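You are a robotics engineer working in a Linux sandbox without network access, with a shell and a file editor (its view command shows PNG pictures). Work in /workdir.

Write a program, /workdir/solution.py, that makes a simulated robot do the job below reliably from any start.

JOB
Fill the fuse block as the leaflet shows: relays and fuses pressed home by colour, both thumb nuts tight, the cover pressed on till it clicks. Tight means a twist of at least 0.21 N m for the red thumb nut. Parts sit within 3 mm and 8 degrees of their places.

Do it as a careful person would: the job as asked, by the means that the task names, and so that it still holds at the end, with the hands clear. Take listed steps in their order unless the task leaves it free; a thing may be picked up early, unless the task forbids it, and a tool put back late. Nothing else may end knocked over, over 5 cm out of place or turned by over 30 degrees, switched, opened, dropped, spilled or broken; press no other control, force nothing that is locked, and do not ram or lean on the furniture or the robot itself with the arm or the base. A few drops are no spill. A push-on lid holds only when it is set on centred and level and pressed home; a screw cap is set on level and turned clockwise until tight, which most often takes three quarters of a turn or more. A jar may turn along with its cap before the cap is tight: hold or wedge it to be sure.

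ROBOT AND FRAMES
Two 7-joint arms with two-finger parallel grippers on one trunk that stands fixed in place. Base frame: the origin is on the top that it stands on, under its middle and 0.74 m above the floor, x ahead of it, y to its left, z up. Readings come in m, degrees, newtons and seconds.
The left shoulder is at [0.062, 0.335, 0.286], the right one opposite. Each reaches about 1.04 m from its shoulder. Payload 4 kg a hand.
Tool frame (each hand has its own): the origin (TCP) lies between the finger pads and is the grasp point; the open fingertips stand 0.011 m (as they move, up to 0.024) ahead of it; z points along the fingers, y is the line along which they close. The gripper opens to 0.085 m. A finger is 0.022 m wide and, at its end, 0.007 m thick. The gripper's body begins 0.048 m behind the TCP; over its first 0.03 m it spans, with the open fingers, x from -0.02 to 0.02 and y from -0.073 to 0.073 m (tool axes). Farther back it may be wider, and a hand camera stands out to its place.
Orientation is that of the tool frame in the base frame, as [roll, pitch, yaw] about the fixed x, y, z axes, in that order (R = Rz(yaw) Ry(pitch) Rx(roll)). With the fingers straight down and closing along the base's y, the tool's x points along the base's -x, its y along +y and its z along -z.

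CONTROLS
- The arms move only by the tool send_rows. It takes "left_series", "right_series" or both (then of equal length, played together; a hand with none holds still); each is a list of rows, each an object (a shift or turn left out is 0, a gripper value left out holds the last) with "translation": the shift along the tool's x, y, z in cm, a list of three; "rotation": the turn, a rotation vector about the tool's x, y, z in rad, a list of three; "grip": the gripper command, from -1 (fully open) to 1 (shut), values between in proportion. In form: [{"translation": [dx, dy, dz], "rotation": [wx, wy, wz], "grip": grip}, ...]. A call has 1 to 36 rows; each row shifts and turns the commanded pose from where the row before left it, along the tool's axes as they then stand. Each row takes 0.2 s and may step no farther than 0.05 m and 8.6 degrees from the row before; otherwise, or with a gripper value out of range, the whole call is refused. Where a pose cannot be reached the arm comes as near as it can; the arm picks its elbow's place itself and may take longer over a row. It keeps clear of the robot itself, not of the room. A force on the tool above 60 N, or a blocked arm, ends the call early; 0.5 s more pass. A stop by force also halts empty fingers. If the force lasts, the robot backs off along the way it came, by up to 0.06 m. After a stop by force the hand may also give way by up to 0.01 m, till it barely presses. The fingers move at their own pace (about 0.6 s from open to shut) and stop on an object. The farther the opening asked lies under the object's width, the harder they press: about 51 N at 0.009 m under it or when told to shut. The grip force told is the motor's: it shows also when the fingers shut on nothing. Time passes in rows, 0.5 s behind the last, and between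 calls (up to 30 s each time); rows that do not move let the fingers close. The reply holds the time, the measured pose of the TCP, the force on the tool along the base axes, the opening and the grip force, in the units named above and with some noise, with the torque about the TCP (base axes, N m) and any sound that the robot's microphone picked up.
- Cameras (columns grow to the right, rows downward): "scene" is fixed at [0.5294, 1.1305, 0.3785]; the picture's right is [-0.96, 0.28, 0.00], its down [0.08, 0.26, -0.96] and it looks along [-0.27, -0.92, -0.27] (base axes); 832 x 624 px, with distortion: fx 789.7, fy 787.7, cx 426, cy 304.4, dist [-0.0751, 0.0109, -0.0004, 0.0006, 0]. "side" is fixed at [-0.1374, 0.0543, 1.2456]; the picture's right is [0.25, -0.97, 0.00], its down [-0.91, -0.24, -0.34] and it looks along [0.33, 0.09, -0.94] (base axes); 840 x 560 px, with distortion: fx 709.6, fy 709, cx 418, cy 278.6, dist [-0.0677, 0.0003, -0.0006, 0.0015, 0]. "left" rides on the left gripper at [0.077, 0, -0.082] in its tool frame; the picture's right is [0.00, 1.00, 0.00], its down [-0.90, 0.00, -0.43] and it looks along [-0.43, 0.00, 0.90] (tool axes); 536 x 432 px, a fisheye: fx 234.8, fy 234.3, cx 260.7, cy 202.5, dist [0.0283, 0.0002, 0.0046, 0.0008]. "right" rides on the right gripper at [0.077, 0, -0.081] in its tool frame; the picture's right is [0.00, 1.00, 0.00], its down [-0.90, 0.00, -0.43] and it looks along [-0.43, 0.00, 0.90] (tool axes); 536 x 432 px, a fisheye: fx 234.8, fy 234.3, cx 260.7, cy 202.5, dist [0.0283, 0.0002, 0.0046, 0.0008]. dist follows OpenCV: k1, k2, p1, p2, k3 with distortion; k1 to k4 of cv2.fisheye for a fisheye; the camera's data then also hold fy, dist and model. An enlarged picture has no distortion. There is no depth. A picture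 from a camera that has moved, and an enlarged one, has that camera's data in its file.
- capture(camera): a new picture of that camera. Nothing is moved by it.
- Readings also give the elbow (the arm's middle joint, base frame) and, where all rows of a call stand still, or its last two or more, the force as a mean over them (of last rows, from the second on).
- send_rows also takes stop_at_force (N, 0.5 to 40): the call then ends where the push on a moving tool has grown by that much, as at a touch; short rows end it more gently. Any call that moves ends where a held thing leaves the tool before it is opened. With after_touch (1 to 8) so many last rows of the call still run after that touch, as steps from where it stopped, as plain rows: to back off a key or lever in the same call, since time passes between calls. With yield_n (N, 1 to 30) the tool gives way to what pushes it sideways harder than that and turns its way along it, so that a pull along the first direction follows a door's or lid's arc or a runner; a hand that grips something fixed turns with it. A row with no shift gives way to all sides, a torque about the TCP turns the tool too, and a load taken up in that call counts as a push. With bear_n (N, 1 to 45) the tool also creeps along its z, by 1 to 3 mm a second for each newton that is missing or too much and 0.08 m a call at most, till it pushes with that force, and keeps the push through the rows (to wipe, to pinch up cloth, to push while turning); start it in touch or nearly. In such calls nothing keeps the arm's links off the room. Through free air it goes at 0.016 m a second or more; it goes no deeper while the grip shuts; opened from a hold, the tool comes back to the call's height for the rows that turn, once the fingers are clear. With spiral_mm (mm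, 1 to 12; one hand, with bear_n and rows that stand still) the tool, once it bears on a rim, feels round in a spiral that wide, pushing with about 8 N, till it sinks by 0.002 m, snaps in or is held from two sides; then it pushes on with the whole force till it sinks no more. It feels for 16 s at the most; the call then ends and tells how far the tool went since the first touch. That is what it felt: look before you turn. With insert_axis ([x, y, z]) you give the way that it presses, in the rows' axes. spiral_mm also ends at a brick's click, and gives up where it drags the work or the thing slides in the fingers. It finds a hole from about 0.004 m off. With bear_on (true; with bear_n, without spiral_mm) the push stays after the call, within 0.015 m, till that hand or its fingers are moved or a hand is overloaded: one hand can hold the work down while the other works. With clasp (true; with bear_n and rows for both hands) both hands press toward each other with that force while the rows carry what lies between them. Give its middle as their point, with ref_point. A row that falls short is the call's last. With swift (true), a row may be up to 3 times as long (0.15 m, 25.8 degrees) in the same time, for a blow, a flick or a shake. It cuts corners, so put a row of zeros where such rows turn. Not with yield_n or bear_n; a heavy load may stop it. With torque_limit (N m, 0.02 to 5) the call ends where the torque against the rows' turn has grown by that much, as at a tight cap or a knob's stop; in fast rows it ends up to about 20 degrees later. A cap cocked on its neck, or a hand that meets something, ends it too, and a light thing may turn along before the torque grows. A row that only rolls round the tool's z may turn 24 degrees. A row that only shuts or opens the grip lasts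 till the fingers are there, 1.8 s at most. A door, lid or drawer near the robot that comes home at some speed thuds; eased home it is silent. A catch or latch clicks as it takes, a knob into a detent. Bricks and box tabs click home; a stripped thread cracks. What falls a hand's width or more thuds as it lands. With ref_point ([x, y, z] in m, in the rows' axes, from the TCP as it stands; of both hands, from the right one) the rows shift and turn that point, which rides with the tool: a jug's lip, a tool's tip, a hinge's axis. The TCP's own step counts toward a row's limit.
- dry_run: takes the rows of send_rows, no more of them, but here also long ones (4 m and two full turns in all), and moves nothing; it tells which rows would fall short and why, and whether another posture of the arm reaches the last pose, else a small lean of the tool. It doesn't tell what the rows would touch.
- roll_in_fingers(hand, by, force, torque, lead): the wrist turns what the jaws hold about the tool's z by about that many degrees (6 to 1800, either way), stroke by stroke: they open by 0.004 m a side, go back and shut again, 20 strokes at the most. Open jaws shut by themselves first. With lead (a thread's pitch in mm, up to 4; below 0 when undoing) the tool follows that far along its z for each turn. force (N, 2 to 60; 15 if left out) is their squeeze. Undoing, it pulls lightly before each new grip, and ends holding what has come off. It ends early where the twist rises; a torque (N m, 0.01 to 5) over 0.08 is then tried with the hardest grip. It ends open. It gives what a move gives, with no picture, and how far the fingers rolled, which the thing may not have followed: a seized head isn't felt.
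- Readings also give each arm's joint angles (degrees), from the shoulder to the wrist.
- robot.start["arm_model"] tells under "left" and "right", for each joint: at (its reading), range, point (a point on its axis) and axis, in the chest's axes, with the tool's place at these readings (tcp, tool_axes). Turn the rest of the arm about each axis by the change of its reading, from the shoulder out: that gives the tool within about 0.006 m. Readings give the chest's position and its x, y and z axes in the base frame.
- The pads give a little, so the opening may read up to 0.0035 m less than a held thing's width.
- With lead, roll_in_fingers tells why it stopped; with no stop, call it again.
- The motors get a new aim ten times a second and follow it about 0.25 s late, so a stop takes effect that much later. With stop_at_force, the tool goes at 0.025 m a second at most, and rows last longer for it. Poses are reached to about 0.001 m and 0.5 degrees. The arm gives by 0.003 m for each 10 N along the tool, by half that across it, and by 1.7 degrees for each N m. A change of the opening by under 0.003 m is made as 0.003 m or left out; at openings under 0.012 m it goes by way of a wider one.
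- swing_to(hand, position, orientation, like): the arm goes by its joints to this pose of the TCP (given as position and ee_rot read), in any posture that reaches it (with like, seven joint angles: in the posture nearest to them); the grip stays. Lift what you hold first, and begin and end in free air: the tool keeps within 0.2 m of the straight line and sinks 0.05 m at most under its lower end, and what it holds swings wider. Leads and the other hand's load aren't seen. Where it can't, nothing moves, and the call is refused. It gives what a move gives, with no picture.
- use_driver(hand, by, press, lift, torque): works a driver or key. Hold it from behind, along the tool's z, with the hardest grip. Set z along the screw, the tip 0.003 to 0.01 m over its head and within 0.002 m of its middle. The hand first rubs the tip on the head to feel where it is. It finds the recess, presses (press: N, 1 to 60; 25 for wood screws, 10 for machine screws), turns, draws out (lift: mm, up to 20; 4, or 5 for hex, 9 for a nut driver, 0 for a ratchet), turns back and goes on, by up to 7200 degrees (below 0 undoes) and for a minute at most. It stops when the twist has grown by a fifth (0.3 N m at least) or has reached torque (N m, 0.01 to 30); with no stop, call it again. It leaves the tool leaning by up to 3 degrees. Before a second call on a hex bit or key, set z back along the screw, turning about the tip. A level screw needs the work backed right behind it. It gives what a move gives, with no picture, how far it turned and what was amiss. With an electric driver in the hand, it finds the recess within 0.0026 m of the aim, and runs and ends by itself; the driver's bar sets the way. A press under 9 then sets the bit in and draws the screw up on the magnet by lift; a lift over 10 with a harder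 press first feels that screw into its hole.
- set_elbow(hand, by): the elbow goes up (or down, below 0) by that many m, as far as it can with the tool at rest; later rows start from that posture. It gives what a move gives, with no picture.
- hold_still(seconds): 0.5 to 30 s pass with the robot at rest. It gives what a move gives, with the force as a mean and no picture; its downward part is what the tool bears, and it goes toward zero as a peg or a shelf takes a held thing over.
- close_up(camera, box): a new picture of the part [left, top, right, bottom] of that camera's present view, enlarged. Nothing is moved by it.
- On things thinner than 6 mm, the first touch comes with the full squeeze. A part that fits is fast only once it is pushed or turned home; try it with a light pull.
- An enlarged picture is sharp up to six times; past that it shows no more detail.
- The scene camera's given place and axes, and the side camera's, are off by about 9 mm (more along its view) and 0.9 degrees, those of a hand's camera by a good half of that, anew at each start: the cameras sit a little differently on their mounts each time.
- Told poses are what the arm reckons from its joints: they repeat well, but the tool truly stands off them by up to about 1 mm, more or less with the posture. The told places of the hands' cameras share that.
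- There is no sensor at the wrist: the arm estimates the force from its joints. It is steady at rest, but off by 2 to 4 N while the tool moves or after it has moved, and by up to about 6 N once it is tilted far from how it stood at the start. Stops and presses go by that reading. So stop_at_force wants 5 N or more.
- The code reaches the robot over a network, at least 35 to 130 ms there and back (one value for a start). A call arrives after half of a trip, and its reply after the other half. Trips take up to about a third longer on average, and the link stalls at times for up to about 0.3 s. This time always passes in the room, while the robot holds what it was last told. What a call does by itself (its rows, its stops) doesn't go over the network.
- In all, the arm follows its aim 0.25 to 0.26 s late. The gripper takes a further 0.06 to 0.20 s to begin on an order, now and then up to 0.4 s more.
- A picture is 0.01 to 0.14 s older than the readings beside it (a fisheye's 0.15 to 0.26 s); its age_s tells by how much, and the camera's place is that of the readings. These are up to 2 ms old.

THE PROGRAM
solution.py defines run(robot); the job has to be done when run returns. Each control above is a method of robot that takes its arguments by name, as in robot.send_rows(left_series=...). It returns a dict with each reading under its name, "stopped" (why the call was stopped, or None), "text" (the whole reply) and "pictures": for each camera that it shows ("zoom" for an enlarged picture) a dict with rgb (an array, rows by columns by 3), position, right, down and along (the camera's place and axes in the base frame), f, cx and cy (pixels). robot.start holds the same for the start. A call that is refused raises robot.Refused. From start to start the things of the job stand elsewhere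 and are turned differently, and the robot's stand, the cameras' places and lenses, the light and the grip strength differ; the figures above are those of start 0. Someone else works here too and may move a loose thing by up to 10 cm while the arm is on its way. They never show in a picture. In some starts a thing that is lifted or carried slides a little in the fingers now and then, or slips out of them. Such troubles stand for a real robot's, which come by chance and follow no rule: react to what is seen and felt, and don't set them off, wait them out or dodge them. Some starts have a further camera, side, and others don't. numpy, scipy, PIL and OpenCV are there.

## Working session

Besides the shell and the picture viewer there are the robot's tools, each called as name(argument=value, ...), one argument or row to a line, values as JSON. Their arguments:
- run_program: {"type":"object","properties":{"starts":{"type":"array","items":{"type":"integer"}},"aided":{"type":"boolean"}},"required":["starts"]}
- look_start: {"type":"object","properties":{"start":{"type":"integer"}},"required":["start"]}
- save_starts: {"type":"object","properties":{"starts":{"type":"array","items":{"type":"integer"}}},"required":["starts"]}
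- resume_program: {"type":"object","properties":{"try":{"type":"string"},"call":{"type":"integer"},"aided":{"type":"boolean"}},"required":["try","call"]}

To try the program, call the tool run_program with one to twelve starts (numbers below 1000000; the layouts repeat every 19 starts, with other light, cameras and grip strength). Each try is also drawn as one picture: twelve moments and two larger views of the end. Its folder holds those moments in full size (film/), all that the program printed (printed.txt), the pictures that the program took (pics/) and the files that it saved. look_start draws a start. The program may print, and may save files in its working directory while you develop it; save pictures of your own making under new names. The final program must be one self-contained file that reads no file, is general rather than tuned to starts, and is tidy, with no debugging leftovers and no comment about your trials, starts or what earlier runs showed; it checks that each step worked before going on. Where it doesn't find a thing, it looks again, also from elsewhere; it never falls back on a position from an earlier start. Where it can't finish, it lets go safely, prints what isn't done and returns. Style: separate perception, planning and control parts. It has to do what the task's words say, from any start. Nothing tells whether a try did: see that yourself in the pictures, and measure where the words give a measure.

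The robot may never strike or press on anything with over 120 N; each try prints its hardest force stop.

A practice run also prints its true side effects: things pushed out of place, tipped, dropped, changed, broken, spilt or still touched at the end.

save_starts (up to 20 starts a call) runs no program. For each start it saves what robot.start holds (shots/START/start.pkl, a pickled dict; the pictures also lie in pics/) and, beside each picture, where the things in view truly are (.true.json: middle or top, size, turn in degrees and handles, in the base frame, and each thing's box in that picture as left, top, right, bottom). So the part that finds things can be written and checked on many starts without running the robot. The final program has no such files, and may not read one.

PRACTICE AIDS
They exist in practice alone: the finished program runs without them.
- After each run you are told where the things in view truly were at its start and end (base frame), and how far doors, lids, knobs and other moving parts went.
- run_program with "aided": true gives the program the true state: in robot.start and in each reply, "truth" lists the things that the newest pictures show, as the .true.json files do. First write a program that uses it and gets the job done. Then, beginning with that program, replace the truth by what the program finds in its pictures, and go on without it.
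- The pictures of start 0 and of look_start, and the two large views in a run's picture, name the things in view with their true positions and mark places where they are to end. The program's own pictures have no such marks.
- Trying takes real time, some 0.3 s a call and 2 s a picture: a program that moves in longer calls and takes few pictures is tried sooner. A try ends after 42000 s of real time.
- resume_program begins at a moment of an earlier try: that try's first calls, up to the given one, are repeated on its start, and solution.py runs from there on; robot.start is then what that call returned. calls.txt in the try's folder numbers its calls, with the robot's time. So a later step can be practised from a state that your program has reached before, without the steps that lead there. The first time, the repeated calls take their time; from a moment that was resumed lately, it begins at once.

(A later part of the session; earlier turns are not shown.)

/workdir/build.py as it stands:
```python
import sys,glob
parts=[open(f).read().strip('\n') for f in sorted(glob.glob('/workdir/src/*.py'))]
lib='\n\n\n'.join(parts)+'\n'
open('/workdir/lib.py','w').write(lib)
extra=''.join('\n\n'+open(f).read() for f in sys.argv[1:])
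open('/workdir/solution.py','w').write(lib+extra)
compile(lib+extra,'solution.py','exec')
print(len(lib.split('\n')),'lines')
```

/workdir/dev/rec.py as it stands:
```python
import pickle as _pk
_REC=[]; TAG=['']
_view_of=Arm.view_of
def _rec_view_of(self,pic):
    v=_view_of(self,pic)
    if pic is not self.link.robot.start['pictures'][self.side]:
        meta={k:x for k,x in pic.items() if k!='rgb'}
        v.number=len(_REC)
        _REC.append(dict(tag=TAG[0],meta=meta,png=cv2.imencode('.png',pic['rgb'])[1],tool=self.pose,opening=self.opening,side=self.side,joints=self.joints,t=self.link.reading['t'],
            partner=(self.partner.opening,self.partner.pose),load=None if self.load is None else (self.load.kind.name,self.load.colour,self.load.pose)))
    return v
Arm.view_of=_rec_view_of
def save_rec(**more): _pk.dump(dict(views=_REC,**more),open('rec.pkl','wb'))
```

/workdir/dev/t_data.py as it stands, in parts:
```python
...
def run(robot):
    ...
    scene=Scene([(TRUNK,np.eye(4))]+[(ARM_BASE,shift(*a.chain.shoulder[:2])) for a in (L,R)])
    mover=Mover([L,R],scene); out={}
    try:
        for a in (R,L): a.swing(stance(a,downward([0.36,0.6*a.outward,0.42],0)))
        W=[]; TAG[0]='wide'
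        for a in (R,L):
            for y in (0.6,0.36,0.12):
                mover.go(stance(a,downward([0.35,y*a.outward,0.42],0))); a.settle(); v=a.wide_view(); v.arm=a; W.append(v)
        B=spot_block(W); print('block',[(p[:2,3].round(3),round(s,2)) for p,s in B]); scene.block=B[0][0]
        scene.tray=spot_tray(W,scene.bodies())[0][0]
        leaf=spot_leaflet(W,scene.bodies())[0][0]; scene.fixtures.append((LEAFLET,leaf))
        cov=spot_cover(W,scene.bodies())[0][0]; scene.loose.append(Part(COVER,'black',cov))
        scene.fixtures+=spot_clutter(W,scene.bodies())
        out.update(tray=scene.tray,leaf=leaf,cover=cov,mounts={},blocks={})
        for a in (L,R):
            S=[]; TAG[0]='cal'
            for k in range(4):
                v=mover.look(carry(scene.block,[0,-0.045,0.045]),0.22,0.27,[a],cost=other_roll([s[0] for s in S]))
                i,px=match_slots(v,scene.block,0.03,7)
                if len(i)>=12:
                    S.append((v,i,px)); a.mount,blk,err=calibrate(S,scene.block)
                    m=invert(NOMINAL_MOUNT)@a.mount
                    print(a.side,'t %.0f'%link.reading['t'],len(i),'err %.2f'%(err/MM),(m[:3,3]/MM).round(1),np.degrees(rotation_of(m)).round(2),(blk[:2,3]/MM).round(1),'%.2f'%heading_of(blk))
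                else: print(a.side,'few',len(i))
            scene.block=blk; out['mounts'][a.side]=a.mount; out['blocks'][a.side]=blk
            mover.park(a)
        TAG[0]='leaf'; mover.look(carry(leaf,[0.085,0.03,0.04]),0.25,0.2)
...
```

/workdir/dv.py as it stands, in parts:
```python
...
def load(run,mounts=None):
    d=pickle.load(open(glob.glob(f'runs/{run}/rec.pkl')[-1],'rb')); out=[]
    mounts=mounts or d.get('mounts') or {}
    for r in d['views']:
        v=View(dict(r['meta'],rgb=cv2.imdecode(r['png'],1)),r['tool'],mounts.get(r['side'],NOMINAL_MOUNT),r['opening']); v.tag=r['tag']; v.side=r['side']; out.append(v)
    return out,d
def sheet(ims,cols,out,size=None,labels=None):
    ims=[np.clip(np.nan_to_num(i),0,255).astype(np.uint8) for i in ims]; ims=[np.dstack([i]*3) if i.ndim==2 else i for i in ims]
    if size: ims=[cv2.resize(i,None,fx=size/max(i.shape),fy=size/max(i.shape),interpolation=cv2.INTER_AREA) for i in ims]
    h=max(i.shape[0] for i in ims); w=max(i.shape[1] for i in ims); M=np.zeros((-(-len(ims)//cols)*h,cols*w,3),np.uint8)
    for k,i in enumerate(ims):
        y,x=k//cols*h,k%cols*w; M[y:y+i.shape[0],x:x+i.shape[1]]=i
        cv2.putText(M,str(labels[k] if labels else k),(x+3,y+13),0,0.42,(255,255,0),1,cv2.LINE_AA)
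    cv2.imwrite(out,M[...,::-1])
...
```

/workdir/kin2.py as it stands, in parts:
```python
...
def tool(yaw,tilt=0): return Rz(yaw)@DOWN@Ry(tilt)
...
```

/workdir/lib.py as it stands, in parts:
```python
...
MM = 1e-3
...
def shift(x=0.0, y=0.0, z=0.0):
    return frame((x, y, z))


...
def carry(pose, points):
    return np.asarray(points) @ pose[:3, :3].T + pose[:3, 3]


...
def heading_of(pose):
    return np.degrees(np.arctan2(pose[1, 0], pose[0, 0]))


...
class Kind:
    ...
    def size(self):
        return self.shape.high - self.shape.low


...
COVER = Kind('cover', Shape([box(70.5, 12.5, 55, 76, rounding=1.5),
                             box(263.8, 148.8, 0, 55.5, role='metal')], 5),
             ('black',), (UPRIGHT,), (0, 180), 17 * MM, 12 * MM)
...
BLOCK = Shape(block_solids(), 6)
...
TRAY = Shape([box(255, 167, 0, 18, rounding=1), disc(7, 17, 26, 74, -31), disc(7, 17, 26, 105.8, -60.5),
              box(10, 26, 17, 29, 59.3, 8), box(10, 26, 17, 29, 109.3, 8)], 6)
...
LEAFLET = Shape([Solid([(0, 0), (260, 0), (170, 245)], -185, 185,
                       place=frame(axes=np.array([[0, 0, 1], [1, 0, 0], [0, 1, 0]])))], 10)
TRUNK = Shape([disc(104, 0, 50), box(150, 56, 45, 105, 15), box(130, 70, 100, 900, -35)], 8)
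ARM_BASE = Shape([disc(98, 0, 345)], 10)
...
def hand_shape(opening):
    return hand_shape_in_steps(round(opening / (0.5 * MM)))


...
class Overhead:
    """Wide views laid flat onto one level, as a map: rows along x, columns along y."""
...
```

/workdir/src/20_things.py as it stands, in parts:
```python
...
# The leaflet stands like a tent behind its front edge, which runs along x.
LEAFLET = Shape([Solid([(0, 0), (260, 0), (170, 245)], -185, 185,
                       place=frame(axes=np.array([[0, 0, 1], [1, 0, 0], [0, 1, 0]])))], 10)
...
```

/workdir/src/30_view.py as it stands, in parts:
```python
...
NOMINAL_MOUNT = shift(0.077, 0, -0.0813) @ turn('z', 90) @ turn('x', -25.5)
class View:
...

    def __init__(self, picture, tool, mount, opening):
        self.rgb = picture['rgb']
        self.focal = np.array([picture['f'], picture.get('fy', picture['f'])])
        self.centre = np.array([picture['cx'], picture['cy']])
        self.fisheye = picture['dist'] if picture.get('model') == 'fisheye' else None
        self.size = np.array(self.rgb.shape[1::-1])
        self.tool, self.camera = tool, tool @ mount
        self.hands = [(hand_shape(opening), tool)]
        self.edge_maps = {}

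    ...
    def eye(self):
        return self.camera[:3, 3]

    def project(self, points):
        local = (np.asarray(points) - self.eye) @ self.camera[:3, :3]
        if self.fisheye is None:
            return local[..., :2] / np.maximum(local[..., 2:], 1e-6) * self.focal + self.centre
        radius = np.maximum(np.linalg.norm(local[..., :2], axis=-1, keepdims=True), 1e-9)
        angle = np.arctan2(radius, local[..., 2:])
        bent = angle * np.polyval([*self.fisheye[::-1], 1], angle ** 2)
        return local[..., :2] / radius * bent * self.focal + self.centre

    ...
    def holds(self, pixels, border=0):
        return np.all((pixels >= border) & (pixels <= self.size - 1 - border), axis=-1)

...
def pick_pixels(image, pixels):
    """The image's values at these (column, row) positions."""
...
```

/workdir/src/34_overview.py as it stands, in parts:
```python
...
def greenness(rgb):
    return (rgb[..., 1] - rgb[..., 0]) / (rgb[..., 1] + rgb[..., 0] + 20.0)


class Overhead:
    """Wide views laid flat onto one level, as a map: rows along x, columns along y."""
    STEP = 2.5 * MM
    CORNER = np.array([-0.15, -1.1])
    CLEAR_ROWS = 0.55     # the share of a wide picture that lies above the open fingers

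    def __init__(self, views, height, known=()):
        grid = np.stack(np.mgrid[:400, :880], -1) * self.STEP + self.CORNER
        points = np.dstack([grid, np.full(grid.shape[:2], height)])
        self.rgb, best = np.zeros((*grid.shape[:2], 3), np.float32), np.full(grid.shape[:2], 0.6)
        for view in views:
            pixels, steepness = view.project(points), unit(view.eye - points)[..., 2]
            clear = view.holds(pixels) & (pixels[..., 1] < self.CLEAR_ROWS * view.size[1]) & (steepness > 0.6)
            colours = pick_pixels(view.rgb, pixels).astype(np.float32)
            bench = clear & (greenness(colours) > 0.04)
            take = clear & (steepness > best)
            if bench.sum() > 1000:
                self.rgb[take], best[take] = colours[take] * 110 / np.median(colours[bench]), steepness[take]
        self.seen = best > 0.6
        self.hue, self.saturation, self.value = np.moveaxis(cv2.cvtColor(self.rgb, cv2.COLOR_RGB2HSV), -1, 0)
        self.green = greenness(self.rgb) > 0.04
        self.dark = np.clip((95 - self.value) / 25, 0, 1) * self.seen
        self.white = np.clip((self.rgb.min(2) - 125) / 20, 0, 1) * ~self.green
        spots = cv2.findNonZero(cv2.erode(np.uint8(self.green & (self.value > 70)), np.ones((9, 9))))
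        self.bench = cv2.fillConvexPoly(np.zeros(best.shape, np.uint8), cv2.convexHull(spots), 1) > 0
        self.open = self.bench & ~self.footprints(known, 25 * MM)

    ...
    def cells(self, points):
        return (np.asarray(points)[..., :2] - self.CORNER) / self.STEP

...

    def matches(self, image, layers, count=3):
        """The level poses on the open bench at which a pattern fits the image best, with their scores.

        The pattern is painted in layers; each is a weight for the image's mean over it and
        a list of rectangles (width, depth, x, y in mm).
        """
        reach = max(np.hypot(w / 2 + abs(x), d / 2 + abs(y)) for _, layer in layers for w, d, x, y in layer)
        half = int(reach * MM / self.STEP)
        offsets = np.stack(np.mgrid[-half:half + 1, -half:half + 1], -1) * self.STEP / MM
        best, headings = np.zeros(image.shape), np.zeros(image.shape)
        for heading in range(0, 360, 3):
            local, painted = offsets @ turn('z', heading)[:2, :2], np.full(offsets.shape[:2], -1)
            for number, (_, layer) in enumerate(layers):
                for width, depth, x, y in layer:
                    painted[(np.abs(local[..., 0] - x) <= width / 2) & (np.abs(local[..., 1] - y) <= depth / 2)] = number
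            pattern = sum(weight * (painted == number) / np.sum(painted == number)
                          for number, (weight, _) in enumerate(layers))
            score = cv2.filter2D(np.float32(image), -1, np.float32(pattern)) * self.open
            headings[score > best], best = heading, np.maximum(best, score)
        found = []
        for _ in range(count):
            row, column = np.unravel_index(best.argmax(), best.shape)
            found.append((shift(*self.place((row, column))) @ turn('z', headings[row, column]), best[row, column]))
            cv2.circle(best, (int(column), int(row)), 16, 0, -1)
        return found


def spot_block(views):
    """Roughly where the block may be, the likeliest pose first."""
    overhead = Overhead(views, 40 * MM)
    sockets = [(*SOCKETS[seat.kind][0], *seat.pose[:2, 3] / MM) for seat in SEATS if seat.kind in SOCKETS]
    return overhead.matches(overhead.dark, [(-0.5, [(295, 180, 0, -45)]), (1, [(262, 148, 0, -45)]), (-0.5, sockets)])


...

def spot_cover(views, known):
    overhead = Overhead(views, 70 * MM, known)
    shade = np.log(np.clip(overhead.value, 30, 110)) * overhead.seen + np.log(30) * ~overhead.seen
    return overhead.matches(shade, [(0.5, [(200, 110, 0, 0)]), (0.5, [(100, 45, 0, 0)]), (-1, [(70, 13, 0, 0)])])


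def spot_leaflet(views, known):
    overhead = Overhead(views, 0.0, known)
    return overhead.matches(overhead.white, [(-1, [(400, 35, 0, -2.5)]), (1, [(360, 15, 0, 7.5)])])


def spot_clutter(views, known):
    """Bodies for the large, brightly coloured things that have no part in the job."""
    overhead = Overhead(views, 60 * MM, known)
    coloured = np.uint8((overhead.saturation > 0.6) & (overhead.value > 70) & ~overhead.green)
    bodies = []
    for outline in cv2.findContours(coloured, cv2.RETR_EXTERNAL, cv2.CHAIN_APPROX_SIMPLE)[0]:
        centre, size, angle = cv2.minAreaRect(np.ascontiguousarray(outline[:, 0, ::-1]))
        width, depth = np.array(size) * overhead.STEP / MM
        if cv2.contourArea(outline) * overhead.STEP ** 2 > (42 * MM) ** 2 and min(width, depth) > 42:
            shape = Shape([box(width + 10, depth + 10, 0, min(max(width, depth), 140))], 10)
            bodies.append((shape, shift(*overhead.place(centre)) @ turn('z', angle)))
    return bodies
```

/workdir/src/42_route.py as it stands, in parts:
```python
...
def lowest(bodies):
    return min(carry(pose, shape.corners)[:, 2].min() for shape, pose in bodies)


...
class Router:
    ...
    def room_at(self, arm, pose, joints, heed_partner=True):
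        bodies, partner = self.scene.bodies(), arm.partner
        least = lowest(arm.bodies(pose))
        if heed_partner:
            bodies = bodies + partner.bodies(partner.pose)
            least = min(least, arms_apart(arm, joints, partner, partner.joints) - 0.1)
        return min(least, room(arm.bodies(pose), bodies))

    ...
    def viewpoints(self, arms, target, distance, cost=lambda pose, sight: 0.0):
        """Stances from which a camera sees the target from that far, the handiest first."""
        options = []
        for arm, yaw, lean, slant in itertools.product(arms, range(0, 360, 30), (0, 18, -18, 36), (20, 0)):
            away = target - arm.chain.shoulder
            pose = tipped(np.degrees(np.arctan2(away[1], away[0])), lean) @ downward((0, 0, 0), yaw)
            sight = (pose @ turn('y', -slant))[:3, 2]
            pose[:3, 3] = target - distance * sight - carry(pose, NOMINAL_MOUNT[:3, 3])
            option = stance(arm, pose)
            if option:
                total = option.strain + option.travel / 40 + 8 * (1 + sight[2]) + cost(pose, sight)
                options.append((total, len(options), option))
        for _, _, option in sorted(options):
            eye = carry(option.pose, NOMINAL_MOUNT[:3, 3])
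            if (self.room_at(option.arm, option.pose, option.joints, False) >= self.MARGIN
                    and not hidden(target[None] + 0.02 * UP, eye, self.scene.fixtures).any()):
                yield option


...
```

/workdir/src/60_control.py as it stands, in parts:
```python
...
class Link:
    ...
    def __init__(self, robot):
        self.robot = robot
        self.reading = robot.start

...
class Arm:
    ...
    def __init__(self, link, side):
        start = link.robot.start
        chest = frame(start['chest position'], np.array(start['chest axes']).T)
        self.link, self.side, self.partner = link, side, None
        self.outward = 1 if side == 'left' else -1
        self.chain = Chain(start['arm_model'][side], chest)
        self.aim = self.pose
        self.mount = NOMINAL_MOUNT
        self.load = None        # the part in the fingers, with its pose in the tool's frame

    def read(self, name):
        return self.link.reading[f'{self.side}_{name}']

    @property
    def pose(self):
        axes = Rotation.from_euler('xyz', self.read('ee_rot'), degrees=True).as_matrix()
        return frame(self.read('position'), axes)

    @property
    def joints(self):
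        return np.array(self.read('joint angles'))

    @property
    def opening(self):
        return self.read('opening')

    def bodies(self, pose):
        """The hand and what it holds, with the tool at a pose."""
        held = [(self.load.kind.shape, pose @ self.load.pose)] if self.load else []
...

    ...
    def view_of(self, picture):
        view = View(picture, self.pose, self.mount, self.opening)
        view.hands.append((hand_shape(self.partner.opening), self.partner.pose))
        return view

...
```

run_program(
  starts=[19,20,32],
)

```text
start 19: the program crashed; ended at 55 s after 30 calls; force stops 0; side effects: none; picture: runs/011_start19/film.png
truly, at the start (base frame, m): main fuse middle [0.333, -0.206, 0.028], turned -90.0 degrees; black plug-in relay middle [0.383, -0.122, 0.025], turned -90.0 degrees; grey plug-in relay middle [0.434, 0.095, 0.014], turned -30.0 degrees; green plug-in relay middle [0.383, -0.17, 0.025], turned -90.0 degrees; black plug-in relay middle [0.418, -0.257, 0.017], turned -6.0 degrees; grey plug-in relay middle [0.383, -0.074, 0.025], turned -90.0 degrees; orange maxi fuse middle [0.325, -0.106, 0.023], turned -90.0 degrees; blue maxi fuse middle [0.325, -0.022, 0.023], turned -90.0 degrees; green maxi fuse middle [0.325, -0.148, 0.023], turned -90.0 degrees; red maxi fuse middle [0.325, -0.064, 0.023], turned -90.0 degrees; red blade fuse middle [0.207, -0.046, 0.002], turned -175.0 degrees; blue blade fuse middle [0.16, 0.002, 0.002], turned -151.0 degrees; beige blade fuse middle [0.129, -0.184, 0.002], turned 120.0 degrees; yellow blade fuse middle [0.132, 0.126, 0.002], turned 179.0 degrees; blue blade fuse middle [0.099, -0.113, 0.002], turned -117.0 degrees; green blade fuse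 middle [0.205, -0.124, 0.002], turned 143.0 degrees
truly, at the end (base frame, m): main fuse middle [0.333, -0.206, 0.028], turned -90.0 degrees; black plug-in relay middle [0.383, -0.122, 0.025], turned -90.0 degrees; grey plug-in relay middle [0.434, 0.095, 0.014], turned -30.0 degrees; green plug-in relay middle [0.383, -0.17, 0.025], turned -90.0 degrees; black plug-in relay middle [0.418, -0.257, 0.017], turned -6.0 degrees; grey plug-in relay middle [0.383, -0.074, 0.025], turned -90.0 degrees; orange maxi fuse middle [0.325, -0.106, 0.023], turned -90.0 degrees; blue maxi fuse middle [0.325, -0.022, 0.023], turned -90.0 degrees; green maxi fuse middle [0.325, -0.148, 0.023], turned -90.0 degrees; red maxi fuse middle [0.325, -0.064, 0.023], turned -90.0 degrees; red blade fuse middle [0.207, -0.046, 0.002], turned -175.0 degrees; blue blade fuse middle [0.16, 0.002, 0.002], turned -151.0 degrees; beige blade fuse middle [0.129, -0.184, 0.002], turned 120.0 degrees; yellow blade fuse middle [0.132, 0.126, 0.002], turned 179.0 degrees; blue blade fuse middle [0.099, -0.113, 0.002], turned -117.0 degrees; green blade fuse middle [0.205, -0.124, 0.002], turned 143.0 degrees
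block [(array([0.225, 0.782]), np.float64(0.36)), (array([0.422, 0.785]), np.float64(0.35)), (array([0.36 , 0.195]), np.float64(0.34))]
left few 0
left few 0
left few 0
left few 0
Traceback (most recent call last):
  File "solution.py", line 1199, in run
    scene.block=blk; out['mounts'][a.side]=a.mount; out['blocks'][a.side]=blk
                ^^^
UnboundLocalError: cannot access local variable 'blk' where it is not associated with a value

start 20: the program ran to its end; ended at 191 s after 112 calls; force stops 0; side effects: none; picture: runs/011_start20/film.png
truly, at the start (base frame, m): main fuse middle [0.352, -0.202, 0.028], turned -89.0 degrees; black plug-in relay middle [0.4, -0.118, 0.025], turned -89.0 degrees; grey plug-in relay middle [0.398, -0.022, 0.025], turned -89.0 degrees; green plug-in relay middle [0.401, -0.165, 0.025], turned -89.0 degrees; black plug-in relay middle [0.402, -0.213, 0.025], turned -89.0 degrees; grey plug-in relay middle [0.399, -0.07, 0.025], turned -89.0 degrees; orange maxi fuse middle [0.342, -0.103, 0.023], turned -89.0 degrees; blue maxi fuse middle [0.34, -0.019, 0.023], turned -89.0 degrees; green maxi fuse middle [0.343, -0.144, 0.023], turned -89.0 degrees; red maxi fuse middle [0.341, -0.061, 0.023], turned -89.0 degrees; red blade fuse middle [0.112, -0.057, 0.002], turned -159.0 degrees; blue blade fuse middle [0.189, 0.123, 0.002], turned 91.0 degrees; beige blade fuse middle [0.083, -0.129, 0.002], turned 154.0 degrees; yellow blade fuse middle [0.138, 0.133, 0.002], turned -146.0 degrees; blue blade fuse middle [0.286, -0.131, 0.021], turned -89.0 degrees; green blade fuse middle [0.354, 0.097, 0.002], turned -8.0 degrees
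truly, at the end (base frame, m): main fuse middle [0.349, -0.202, 0.028], turned -90.0 degrees; black plug-in relay middle [0.397, -0.118, 0.025], turned -90.0 degrees; grey plug-in relay middle [0.397, -0.022, 0.025], turned -90.0 degrees; green plug-in relay middle [0.397, -0.166, 0.025], turned -90.0 degrees; black plug-in relay middle [0.396, -0.214, 0.025], turned -90.0 degrees; grey plug-in relay middle [0.397, -0.07, 0.025], turned -90.0 degrees; orange maxi fuse middle [0.339, -0.103, 0.023], turned -90.0 degrees; blue maxi fuse middle [0.339, -0.019, 0.023], turned -90.0 degrees; green maxi fuse middle [0.339, -0.144, 0.023], turned -90.0 degrees; red maxi fuse middle [0.339, -0.061, 0.023], turned -90.0 degrees; red blade fuse middle [0.112, -0.057, 0.002], turned -159.0 degrees; blue blade fuse middle [0.189, 0.123, 0.002], turned 91.0 degrees; beige blade fuse middle [0.083, -0.129, 0.002], turned 154.0 degrees; yellow blade fuse middle [0.138, 0.133, 0.002], turned -146.0 degrees; blue blade fuse middle [0.283, -0.131, 0.021], turned -90.0 degrees; green blade fuse middle [0.354, 0.097, 0.002], turned -8.0 degrees
block [(array([0.353, 0.232]), np.float64(0.39)), (array([0.228, 0.817]), np.float64(0.34)), (array([0.41 , 0.817]), np.float64(0.34))]
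left t 47 40 err 0.06 [-0.3  0.8 -0.6] [ 0.55 -0.2  -0.3 ] [359.3 235.1] -89.73
left t 54 40 err 0.08 [-5.  -1.1 -0.7] [ 0.47 -0.3  -0.27] [357.9 240.2] -89.83
left t 64 40 err 0.13 [-4.4 -0.6 -0.8] [ 0.55 -0.43 -0.17] [358.2 239.9] -89.98
left t 72 40 err 0.16 [-4.6 -1.1 -1.2] [ 0.46 -0.38 -0.25] [358.3 240.1] -89.88
right t 82 40 err 0.06 [ 0.1 -1.4  2.8] [ 0.57 -0.26 -0.12] [354.1 239.7] -90.37
right t 88 40 err 0.06 [ 3.7 -3.6  1.7] [ 0.49 -0.24 -0.12] [358.3 239.8] -90.34
right t 93 37 err 0.07 [ 3.7 -3.6  1.7] [ 0.5  -0.2  -0.27] [358.3 240. ] -90.19
right t 108 40 err 0.07 [ 3.4 -3.5  1.7] [ 0.54 -0.16 -0.16] [358.3 240. ] -90.26
no camera gets a view of [ 0.05 -0.32  0.01]
t 190.6

start 32: the program crashed; ended at 52 s after 29 calls; force stops 0; side effects: none; picture: runs/011_start32/film.png
truly, at the start (base frame, m): main fuse middle [0.333, -0.456, 0.028], turned -90.0 degrees; black plug-in relay middle [0.383, -0.372, 0.025], turned -90.0 degrees; grey plug-in relay middle [0.442, -0.263, 0.014], turned 61.0 degrees; green plug-in relay middle [0.383, -0.42, 0.025], turned -90.0 degrees; black plug-in relay middle [0.469, -0.547, 0.014], turned 25.0 degrees; grey plug-in relay middle [0.383, -0.324, 0.025], turned -90.0 degrees; orange maxi fuse middle [0.325, -0.356, 0.023], turned -90.0 degrees; blue maxi fuse middle [0.325, -0.272, 0.023], turned -90.0 degrees; green maxi fuse middle [0.325, -0.398, 0.023], turned -90.0 degrees; red maxi fuse middle [0.325, -0.314, 0.023], turned -90.0 degrees; red blade fuse middle [0.135, -0.297, 0.002], turned -164.0 degrees; blue blade fuse middle [0.165, -0.185, 0.002], turned 44.0 degrees; beige blade fuse middle [0.269, -0.413, 0.021], turned -90.0 degrees; yellow blade fuse middle [0.219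, -0.269, 0.002], turned 60.0 degrees; blue blade fuse middle [0.19, -0.409, 0.002], turned 112.0 degrees; green blade fuse middle [0.129, -0.246, 0.002], turned 28.0 degrees
truly, at the end (base frame, m): main fuse middle [0.333, -0.456, 0.028], turned -90.0 degrees; black plug-in relay middle [0.383, -0.372, 0.025], turned -90.0 degrees; grey plug-in relay middle [0.442, -0.263, 0.014], turned 61.0 degrees; green plug-in relay middle [0.383, -0.42, 0.025], turned -90.0 degrees; black plug-in relay middle [0.469, -0.547, 0.014], turned 25.0 degrees; grey plug-in relay middle [0.383, -0.324, 0.025], turned -90.0 degrees; orange maxi fuse middle [0.325, -0.356, 0.023], turned -90.0 degrees; blue maxi fuse middle [0.325, -0.272, 0.023], turned -90.0 degrees; green maxi fuse middle [0.325, -0.398, 0.023], turned -90.0 degrees; red maxi fuse middle [0.325, -0.314, 0.023], turned -90.0 degrees; red blade fuse middle [0.135, -0.297, 0.002], turned -164.0 degrees; blue blade fuse middle [0.165, -0.185, 0.002], turned 44.0 degrees; beige blade fuse middle [0.269, -0.413, 0.021], turned -90.0 degrees; yellow blade fuse middle [0.219, -0.269, 0.002], turned 60.0 degrees; blue blade fuse middle [0.19, -0.409, 0.002], turned 112.0 degrees; green blade fuse middle [0.129, -0.246, 0.002], turned 28.0 degrees
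block [(array([0.42 , 0.557]), np.float64(0.32)), (array([0.49 , 0.557]), np.float64(0.3)), (array([0.598, 0.34 ]), np.float64(0.25))]
left few 0
left few 0
left few 0
left few 0
Traceback (most recent call last):
  File "solution.py", line 1199, in run
    scene.block=blk; out['mounts'][a.side]=a.mount; out['blocks'][a.side]=blk
                ^^^
UnboundLocalError: cannot access local variable 'blk' where it is not associated with a value
```

```bash
cd /workdir && ./py - <<'E'
from dv import *
ims=[]
for run in ('011_start19','011_start20','011_start32'):
    V,d=load(run)
    W=[v for v in V if v.tag=='wide']
    o=Overhead(W,0.04); im=np.ascontiguousarray(o.rgb.clip(0,255).astype(np.uint8)); im[~o.bench]//=2
    ims+=[im[340:40:-1,::-1],o.dark[340:40:-1,::-1]*255]
sheet(ims,2,'v/a.png')
E
```

```text
(no output)
```

View /workdir/v/a.png

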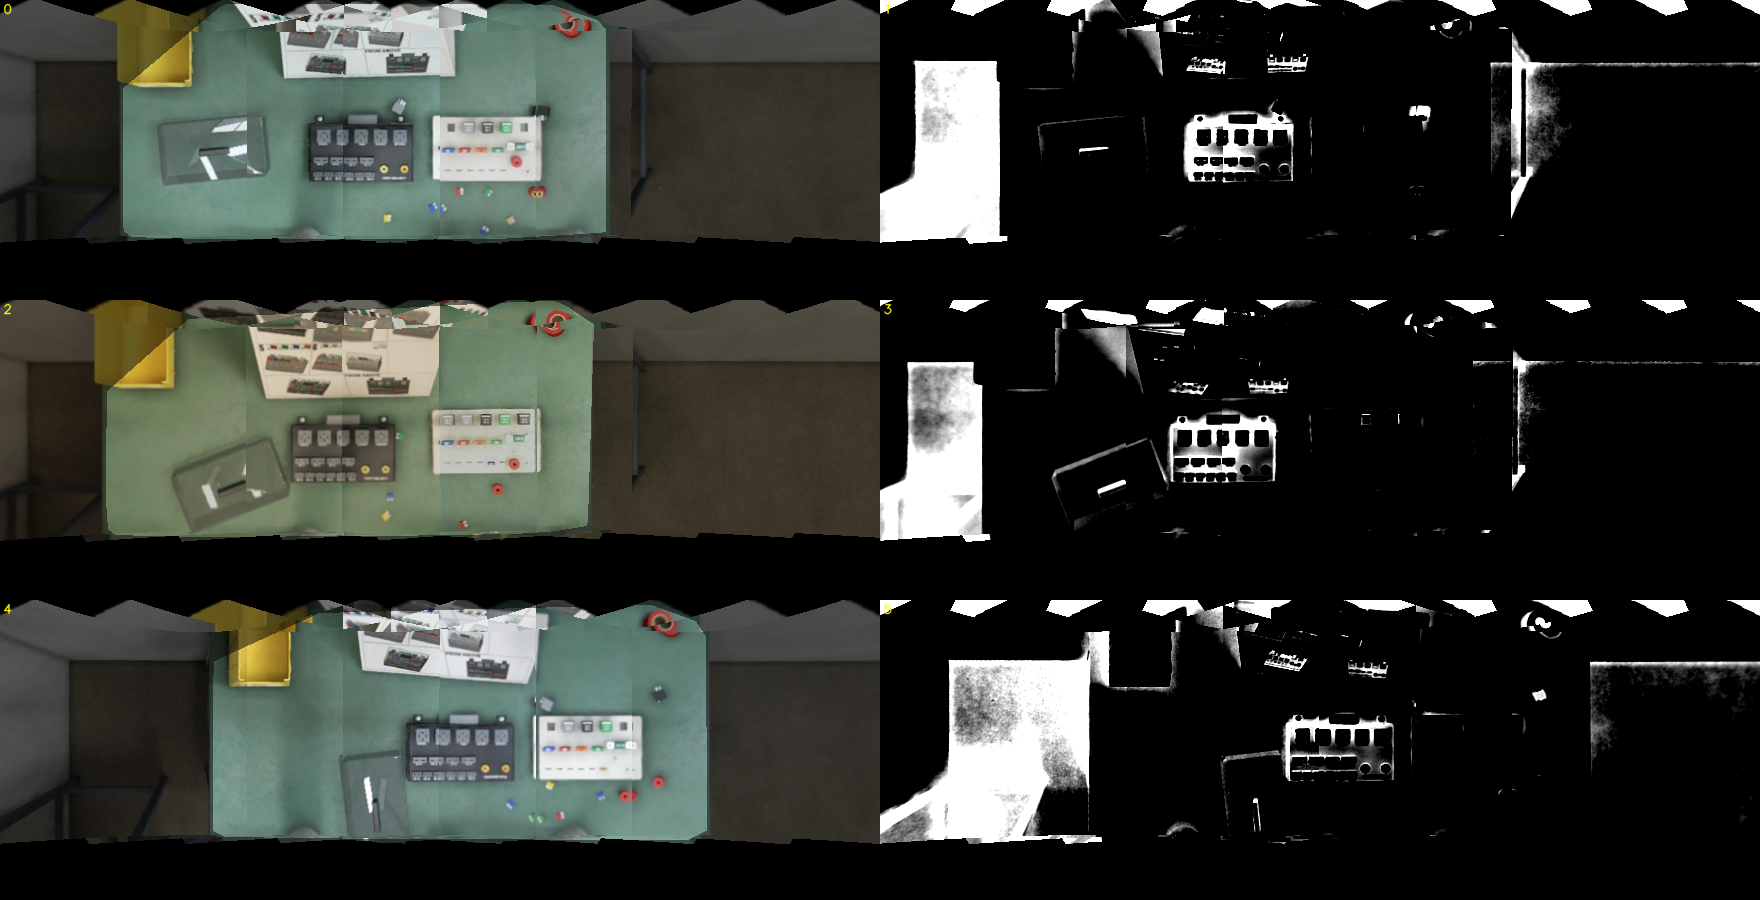

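```bash
cd /workdir && python - <<'E'
p='src/30_view.py'; s=open(p).read()
s=s.replace("""    def __init__(self, picture, tool, mount, opening):
        self.rgb = picture['rgb']
""","""    def __init__(self, picture, tool, mount, opening, gains=(1, 1, 1)):
        self.rgb, self.gains = picture['rgb'], gains
""")
s=s.replace("""    def project(self, points):""","""    @property
    def colours(self):
        \"\"\"The picture without the camera's colour cast.\"\"\"
        return self.rgb * np.float32(self.gains)

    def project(self, points):""")
open(p,'w').write(s)
p='src/60_control.py'; s=open(p).read()
s=s.replace("self.mount = NOMINAL_MOUNT","self.mount, self.gains = NOMINAL_MOUNT, np.ones(3)").replace("self.mount, self.opening)","self.mount, self.opening, self.gains)")
open(p,'w').write(s)
p='src/34_overview.py'; s=open(p).read()
s=s.replace('''class Overhead:''','''def white_balance(views):
    """The gains that make the large white things in a camera's wide views a pale cream."""
    pixels = np.vstack([view.rgb[:view.size[1] // 2].reshape(-1, 3) for view in views])
    pixels = pixels[pixels.max(1) < 252]
    white = np.median(pixels[pixels.min(1) >= np.percentile(pixels.min(1), 95)], 0)
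    gains = np.array([1.0, 0.985, 0.94]) / white
    return gains / gains.mean()


class Overhead:''')
s=s.replace("""    CLEAR_ROWS = 0.55     # the share of a wide picture that lies above the open fingers
""","")
s=s.replace("""            clear = view.holds(pixels) & (pixels[..., 1] < self.CLEAR_ROWS * view.size[1]) & (steepness > 0.6)
            colours = pick_pixels(view.rgb, pixels).astype(np.float32)
""","""            across, down = np.moveaxis((pixels - view.centre) / view.focal, -1, 0)
            past_fingers = (down < 0.13) | ((np.abs(across) < 0.27) & (down < 0.45))
            clear = view.holds(pixels) & past_fingers & (steepness > 0.6)
            colours = pick_pixels(view.colours, pixels)
""")
s=s.replace("""        self.dark = np.clip((95 - self.value) / 25, 0, 1) * self.seen
        self.white = np.clip((self.rgb.min(2) - 125) / 20, 0, 1) * ~self.green
""","")
s=s.replace("""        self.open = ""","""        self.dark = np.clip((125 - self.value) / 50, 0, 1) * (self.bench & ~self.green)
        self.white = np.clip((self.rgb.min(2) - 120) / 20, 0, 1) * (self.bench & ~self.green)
        self.open = """)
s=s.replace("[(-0.5, [(295, 180, 0, -45)]), (1, [(262, 148, 0, -45)]), (-0.5, sockets)]","[(-0.4, [(295, 180, 0, -45)]), (1, [(262, 148, 0, -45)]), (-0.3, sockets)]")
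open(p,'w').write(s)
p='dev/t_data.py'; s=open(p).read()
s=s.replace("        B=spot_block(W);","""        for a in (L,R):
            a.gains=white_balance([v for v in W if v.arm is a])
            for v in W:
                if v.arm is a: v.gains=a.gains
        B=spot_block(W);""")
open(p,'w').write(s)
p='dv.py'; s=open(p).read()
s=s.replace("""v.side=r['side']; out.append(v)
    return out,d""","""v.side=r['side']; v.load=r.get('load'); v.t=r.get('t'); out.append(v)
        if 'partner' in r: v.hands.append((hand_shape(r['partner'][0]),r['partner'][1]))
    for side in('left','right'):
        W=[v for v in out if v.side==side and v.tag=='wide']
        g=d.get('gains',{}).get(side, white_balance(W) if W else np.ones(3))
        for v in out:
            if v.side==side: v.gains=g
    return out,d""").replace("glob.glob(f'runs/{run}/rec.pkl')[-1]","sorted(glob.glob(f'runs/{run}/rec.pkl'))[-1]")
open(p,'w').write(s)
E
python build.py dev/rec.py dev/t_data.py && cat > dev/ov.py <<'E'
from dv import *
import time,sys
ims=[]
for run in sys.argv[1:]:
    V,d=load(run)
    W=[v for v in V if v.tag=='wide' and v.tool[0,3]>0.3]
    o=Overhead(W,0.02); im=np.ascontiguousarray(o.rgb.clip(0,255).astype(np.uint8)); im[~o.bench]//=2
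    known=[(TRUNK,np.eye(4))]+[(ARM_BASE,shift(0.062,y)) for y in(0.335,-0.335)]; print(run[-8:],end=' ')
    for f,sh in((lambda W,k:spot_block(W),BLOCK),(spot_tray,TRAY),(spot_leaflet,LEAFLET),(spot_cover,COVER.shape)):
        r=f(W,known); print('%.3f %.3f %d s%.2f/%.2f |'%(*r[0][0][:2,3],heading_of(r[0][0]),r[0][1],r[1][1]),end=' ')
        p=r[0][0]; a,b=o.cells(carry(p,[[0,0,0],[0.08,0,0]])).astype(int); known.append((sh,p))
        cv2.arrowedLine(im,(int(a[1]),int(a[0])),(int(b[1]),int(b[0])),(255,0,255),2)
    print()
    known+=spot_clutter(W,known)
    for sh,p in known: cv2.polylines(im,[cv2.convexHull(np.int32(o.cells(carry(p,sh.corners))[:,::-1]))],True,(255,255,0),1)
    ims.append(im[340:20:-1,::-1][:,60:-60])
sheet(ims,3 if len(ims)<10 else 4,'v/a.png',size=660 if len(ims)<10 else 500)
E
./py dev/ov.py 010_start0 010_start1 010_start2 011_start19 011_start20 011_start32
```

```text
1167 lines
0_start0 0.365 0.192 -90 s0.66/0.48 | 0.333 -0.120 -90 s0.67/0.54 | 0.680 0.285 93 s0.77/0.73 | 0.098 0.427 0 s0.95/0.92 | 
0_start1 0.360 0.235 -90 s0.60/0.42 | 0.350 -0.123 -90 s0.65/0.58 | 0.460 0.245 -90 s0.66/0.62 | 0.248 0.517 111 s0.98/0.94 | 
0_start2 0.355 0.198 -90 s0.63/0.47 | 0.370 -0.138 -84 s0.69/0.60 | 0.463 0.295 -102 s0.68/0.65 | 0.103 -0.430 171 s0.94/0.94 | 
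_start19 0.360 0.195 -90 s0.60/0.44 | 0.323 -0.120 -90 s0.70/0.54 | 0.515 0.210 -90 s0.71/0.69 | 0.100 0.755 171 s0.76/0.65 | 
_start20 0.358 0.240 -90 s0.62/0.46 | 0.343 -0.118 -90 s0.71/0.57 | 0.458 0.260 -90 s0.61/0.57 | 0.105 0.762 171 s0.79/0.66 | 
_start32 0.360 -0.055 -90 s0.53/0.41 | 0.328 -0.373 -90 s0.76/0.55 | 0.517 0.022 -96 s0.80/0.74 | 0.657 -0.393 105 s0.67/0.63 | 
```

View /workdir/v/a.png

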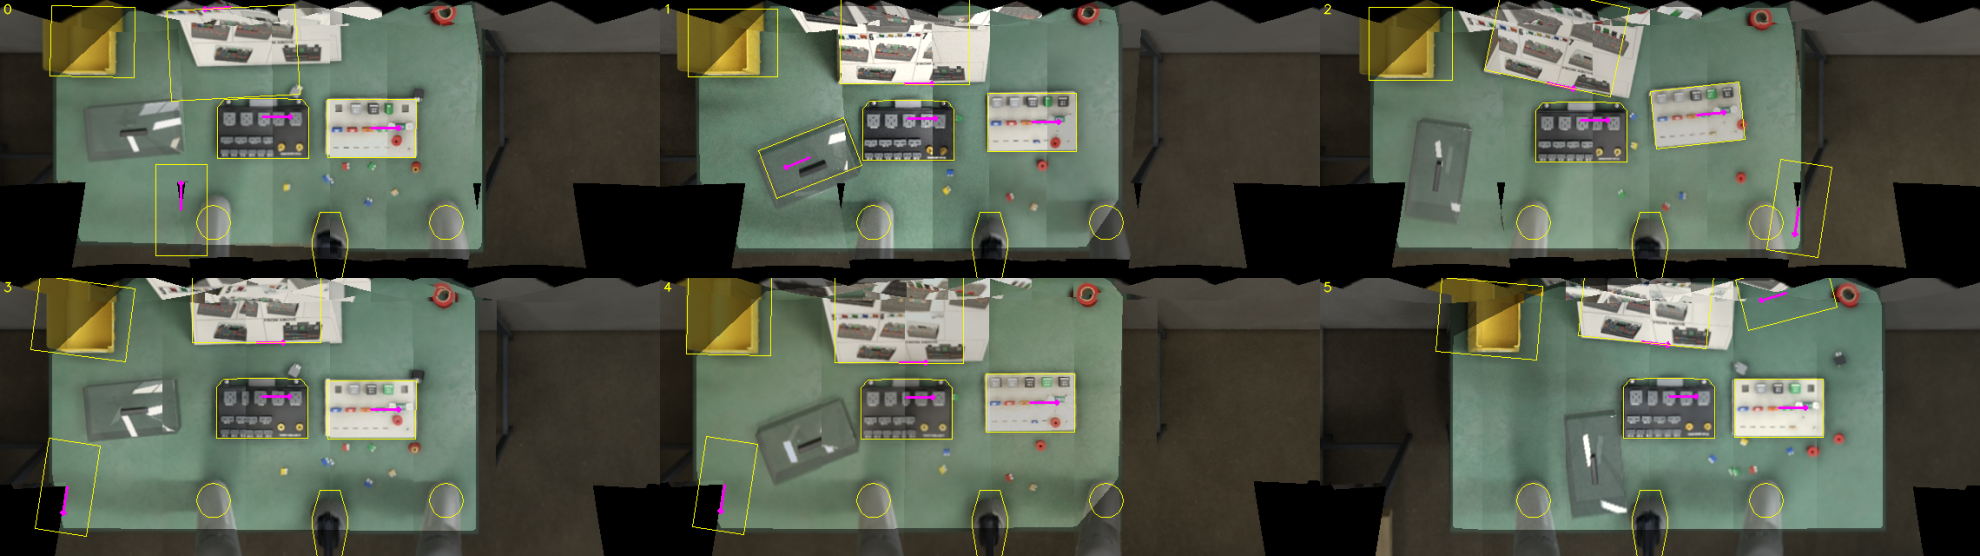

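```bash
cd /workdir && python - <<'E'
p='src/34_overview.py'; s=open(p).read()
s=s.replace("clear = view.holds(pixels) & past_fingers & (steepness > 0.6)","clear = view.holds(pixels) & past_fingers & (np.hypot(across, down) < 1.0) & (steepness > 0.6)")
s=s.replace("def matches(self, image, layers, count=3):","def matches(self, image, layers, count=3, headings=range(0, 360, 3)):")
s=s.replace("""        best, headings = np.zeros(image.shape), np.zeros(image.shape)
        for heading in range(0, 360, 3):""","""        best, turned = np.zeros(image.shape), np.zeros(image.shape)
        for heading in headings:""").replace("headings[score > best], best","turned[score > best], best").replace("headings[row, column]","turned[row, column]")
a=s.index("def spot_cover"); b=s.index("def spot_clutter")
s=s[:a]+'''def spot_cover(views, known):
    """Candidates for the smoked cover: a dark handle on a dull patch of bench."""
    overhead = Overhead(views, 70 * MM, known)
    dull = np.clip(1 - greenness(overhead.rgb) / np.median(greenness(overhead.rgb)[overhead.green]), 0, 1)
    shade = (np.log(110 / np.clip(overhead.value, 30, 110)) + 0.5 * dull) * (overhead.seen & overhead.open)
    layers = [(0.5, [(250, 135, 0, 0)]), (-1, [(100, 45, 0, 0)]), (1, [(70, 13, 0, 0)])]
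    return overhead.matches(shade, layers, 5, range(0, 180, 3))


def spot_leaflet(views, known):
    overhead = Overhead(views, 0.0, known)
    layers = [(-1, [(470, 35, 0, -2.5)]), (1, [(430, 15, 0, 7.5)])]
    return overhead.matches(overhead.white, layers, 3, range(-150, -30, 2))


'''+s[b:]
s=s.replace("(42 * MM) ** 2 and min(width, depth) > 42","(36 * MM) ** 2 and min(width, depth) > 50")
open(p,'w').write(s)
p='src/20_things.py'; s=open(p).read()
s=s.replace("-185, 185,","-220, 220,")
open(p,'w').write(s)
p='src/42_route.py'; s=open(p).read()
s=s.replace("""            if (self.room_at(option.arm, option.pose, option.joints, False) >= self.MARGIN
""","""            if (lowest(option.arm.bodies(option.pose)) > 0.09
                    and self.room_at(option.arm, option.pose, option.joints, False) >= self.MARGIN
""")
open(p,'w').write(s)
E
python build.py dev/rec.py dev/t_data.py; ./py dev/ov.py 010_start0 010_start1 010_start2 011_start19 011_start20 011_start32
```

```text
1172 lines
0_start0 0.365 0.192 -90 s0.66/0.48 | 0.333 -0.120 -90 s0.67/0.54 | 0.517 0.172 -88 s0.76/0.69 | 0.335 0.565 96 s0.75/0.54 | 
0_start1 0.360 0.235 -90 s0.59/0.42 | 0.350 -0.123 -90 s0.65/0.59 | 0.463 0.225 -90 s0.73/0.63 | 0.248 0.517 114 s1.12/0.47 | 
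0_start2 0.355 0.198 -90 s0.64/0.47 | 0.370 -0.138 -84 s0.69/0.60 | 0.458 0.270 -102 s0.70/0.60 | 0.228 0.605 171 s0.66/0.47 | 
_start19 0.360 0.195 -90 s0.60/0.44 | 0.323 -0.120 -90 s0.70/0.54 | 0.515 0.182 -90 s0.77/0.68 | 0.333 0.567 96 s0.56/0.43 | 
_start20 0.358 0.240 -90 s0.62/0.46 | 0.343 -0.118 -90 s0.72/0.57 | 0.460 0.230 -90 s0.69/0.60 | 0.245 0.525 111 s0.88/0.40 | 
_start32 0.360 -0.055 -90 s0.53/0.41 | 0.328 -0.373 -90 s0.76/0.55 | 0.512 -0.015 -96 s0.79/0.72 | 0.183 0.155 6 s0.42/0.39 | 
```

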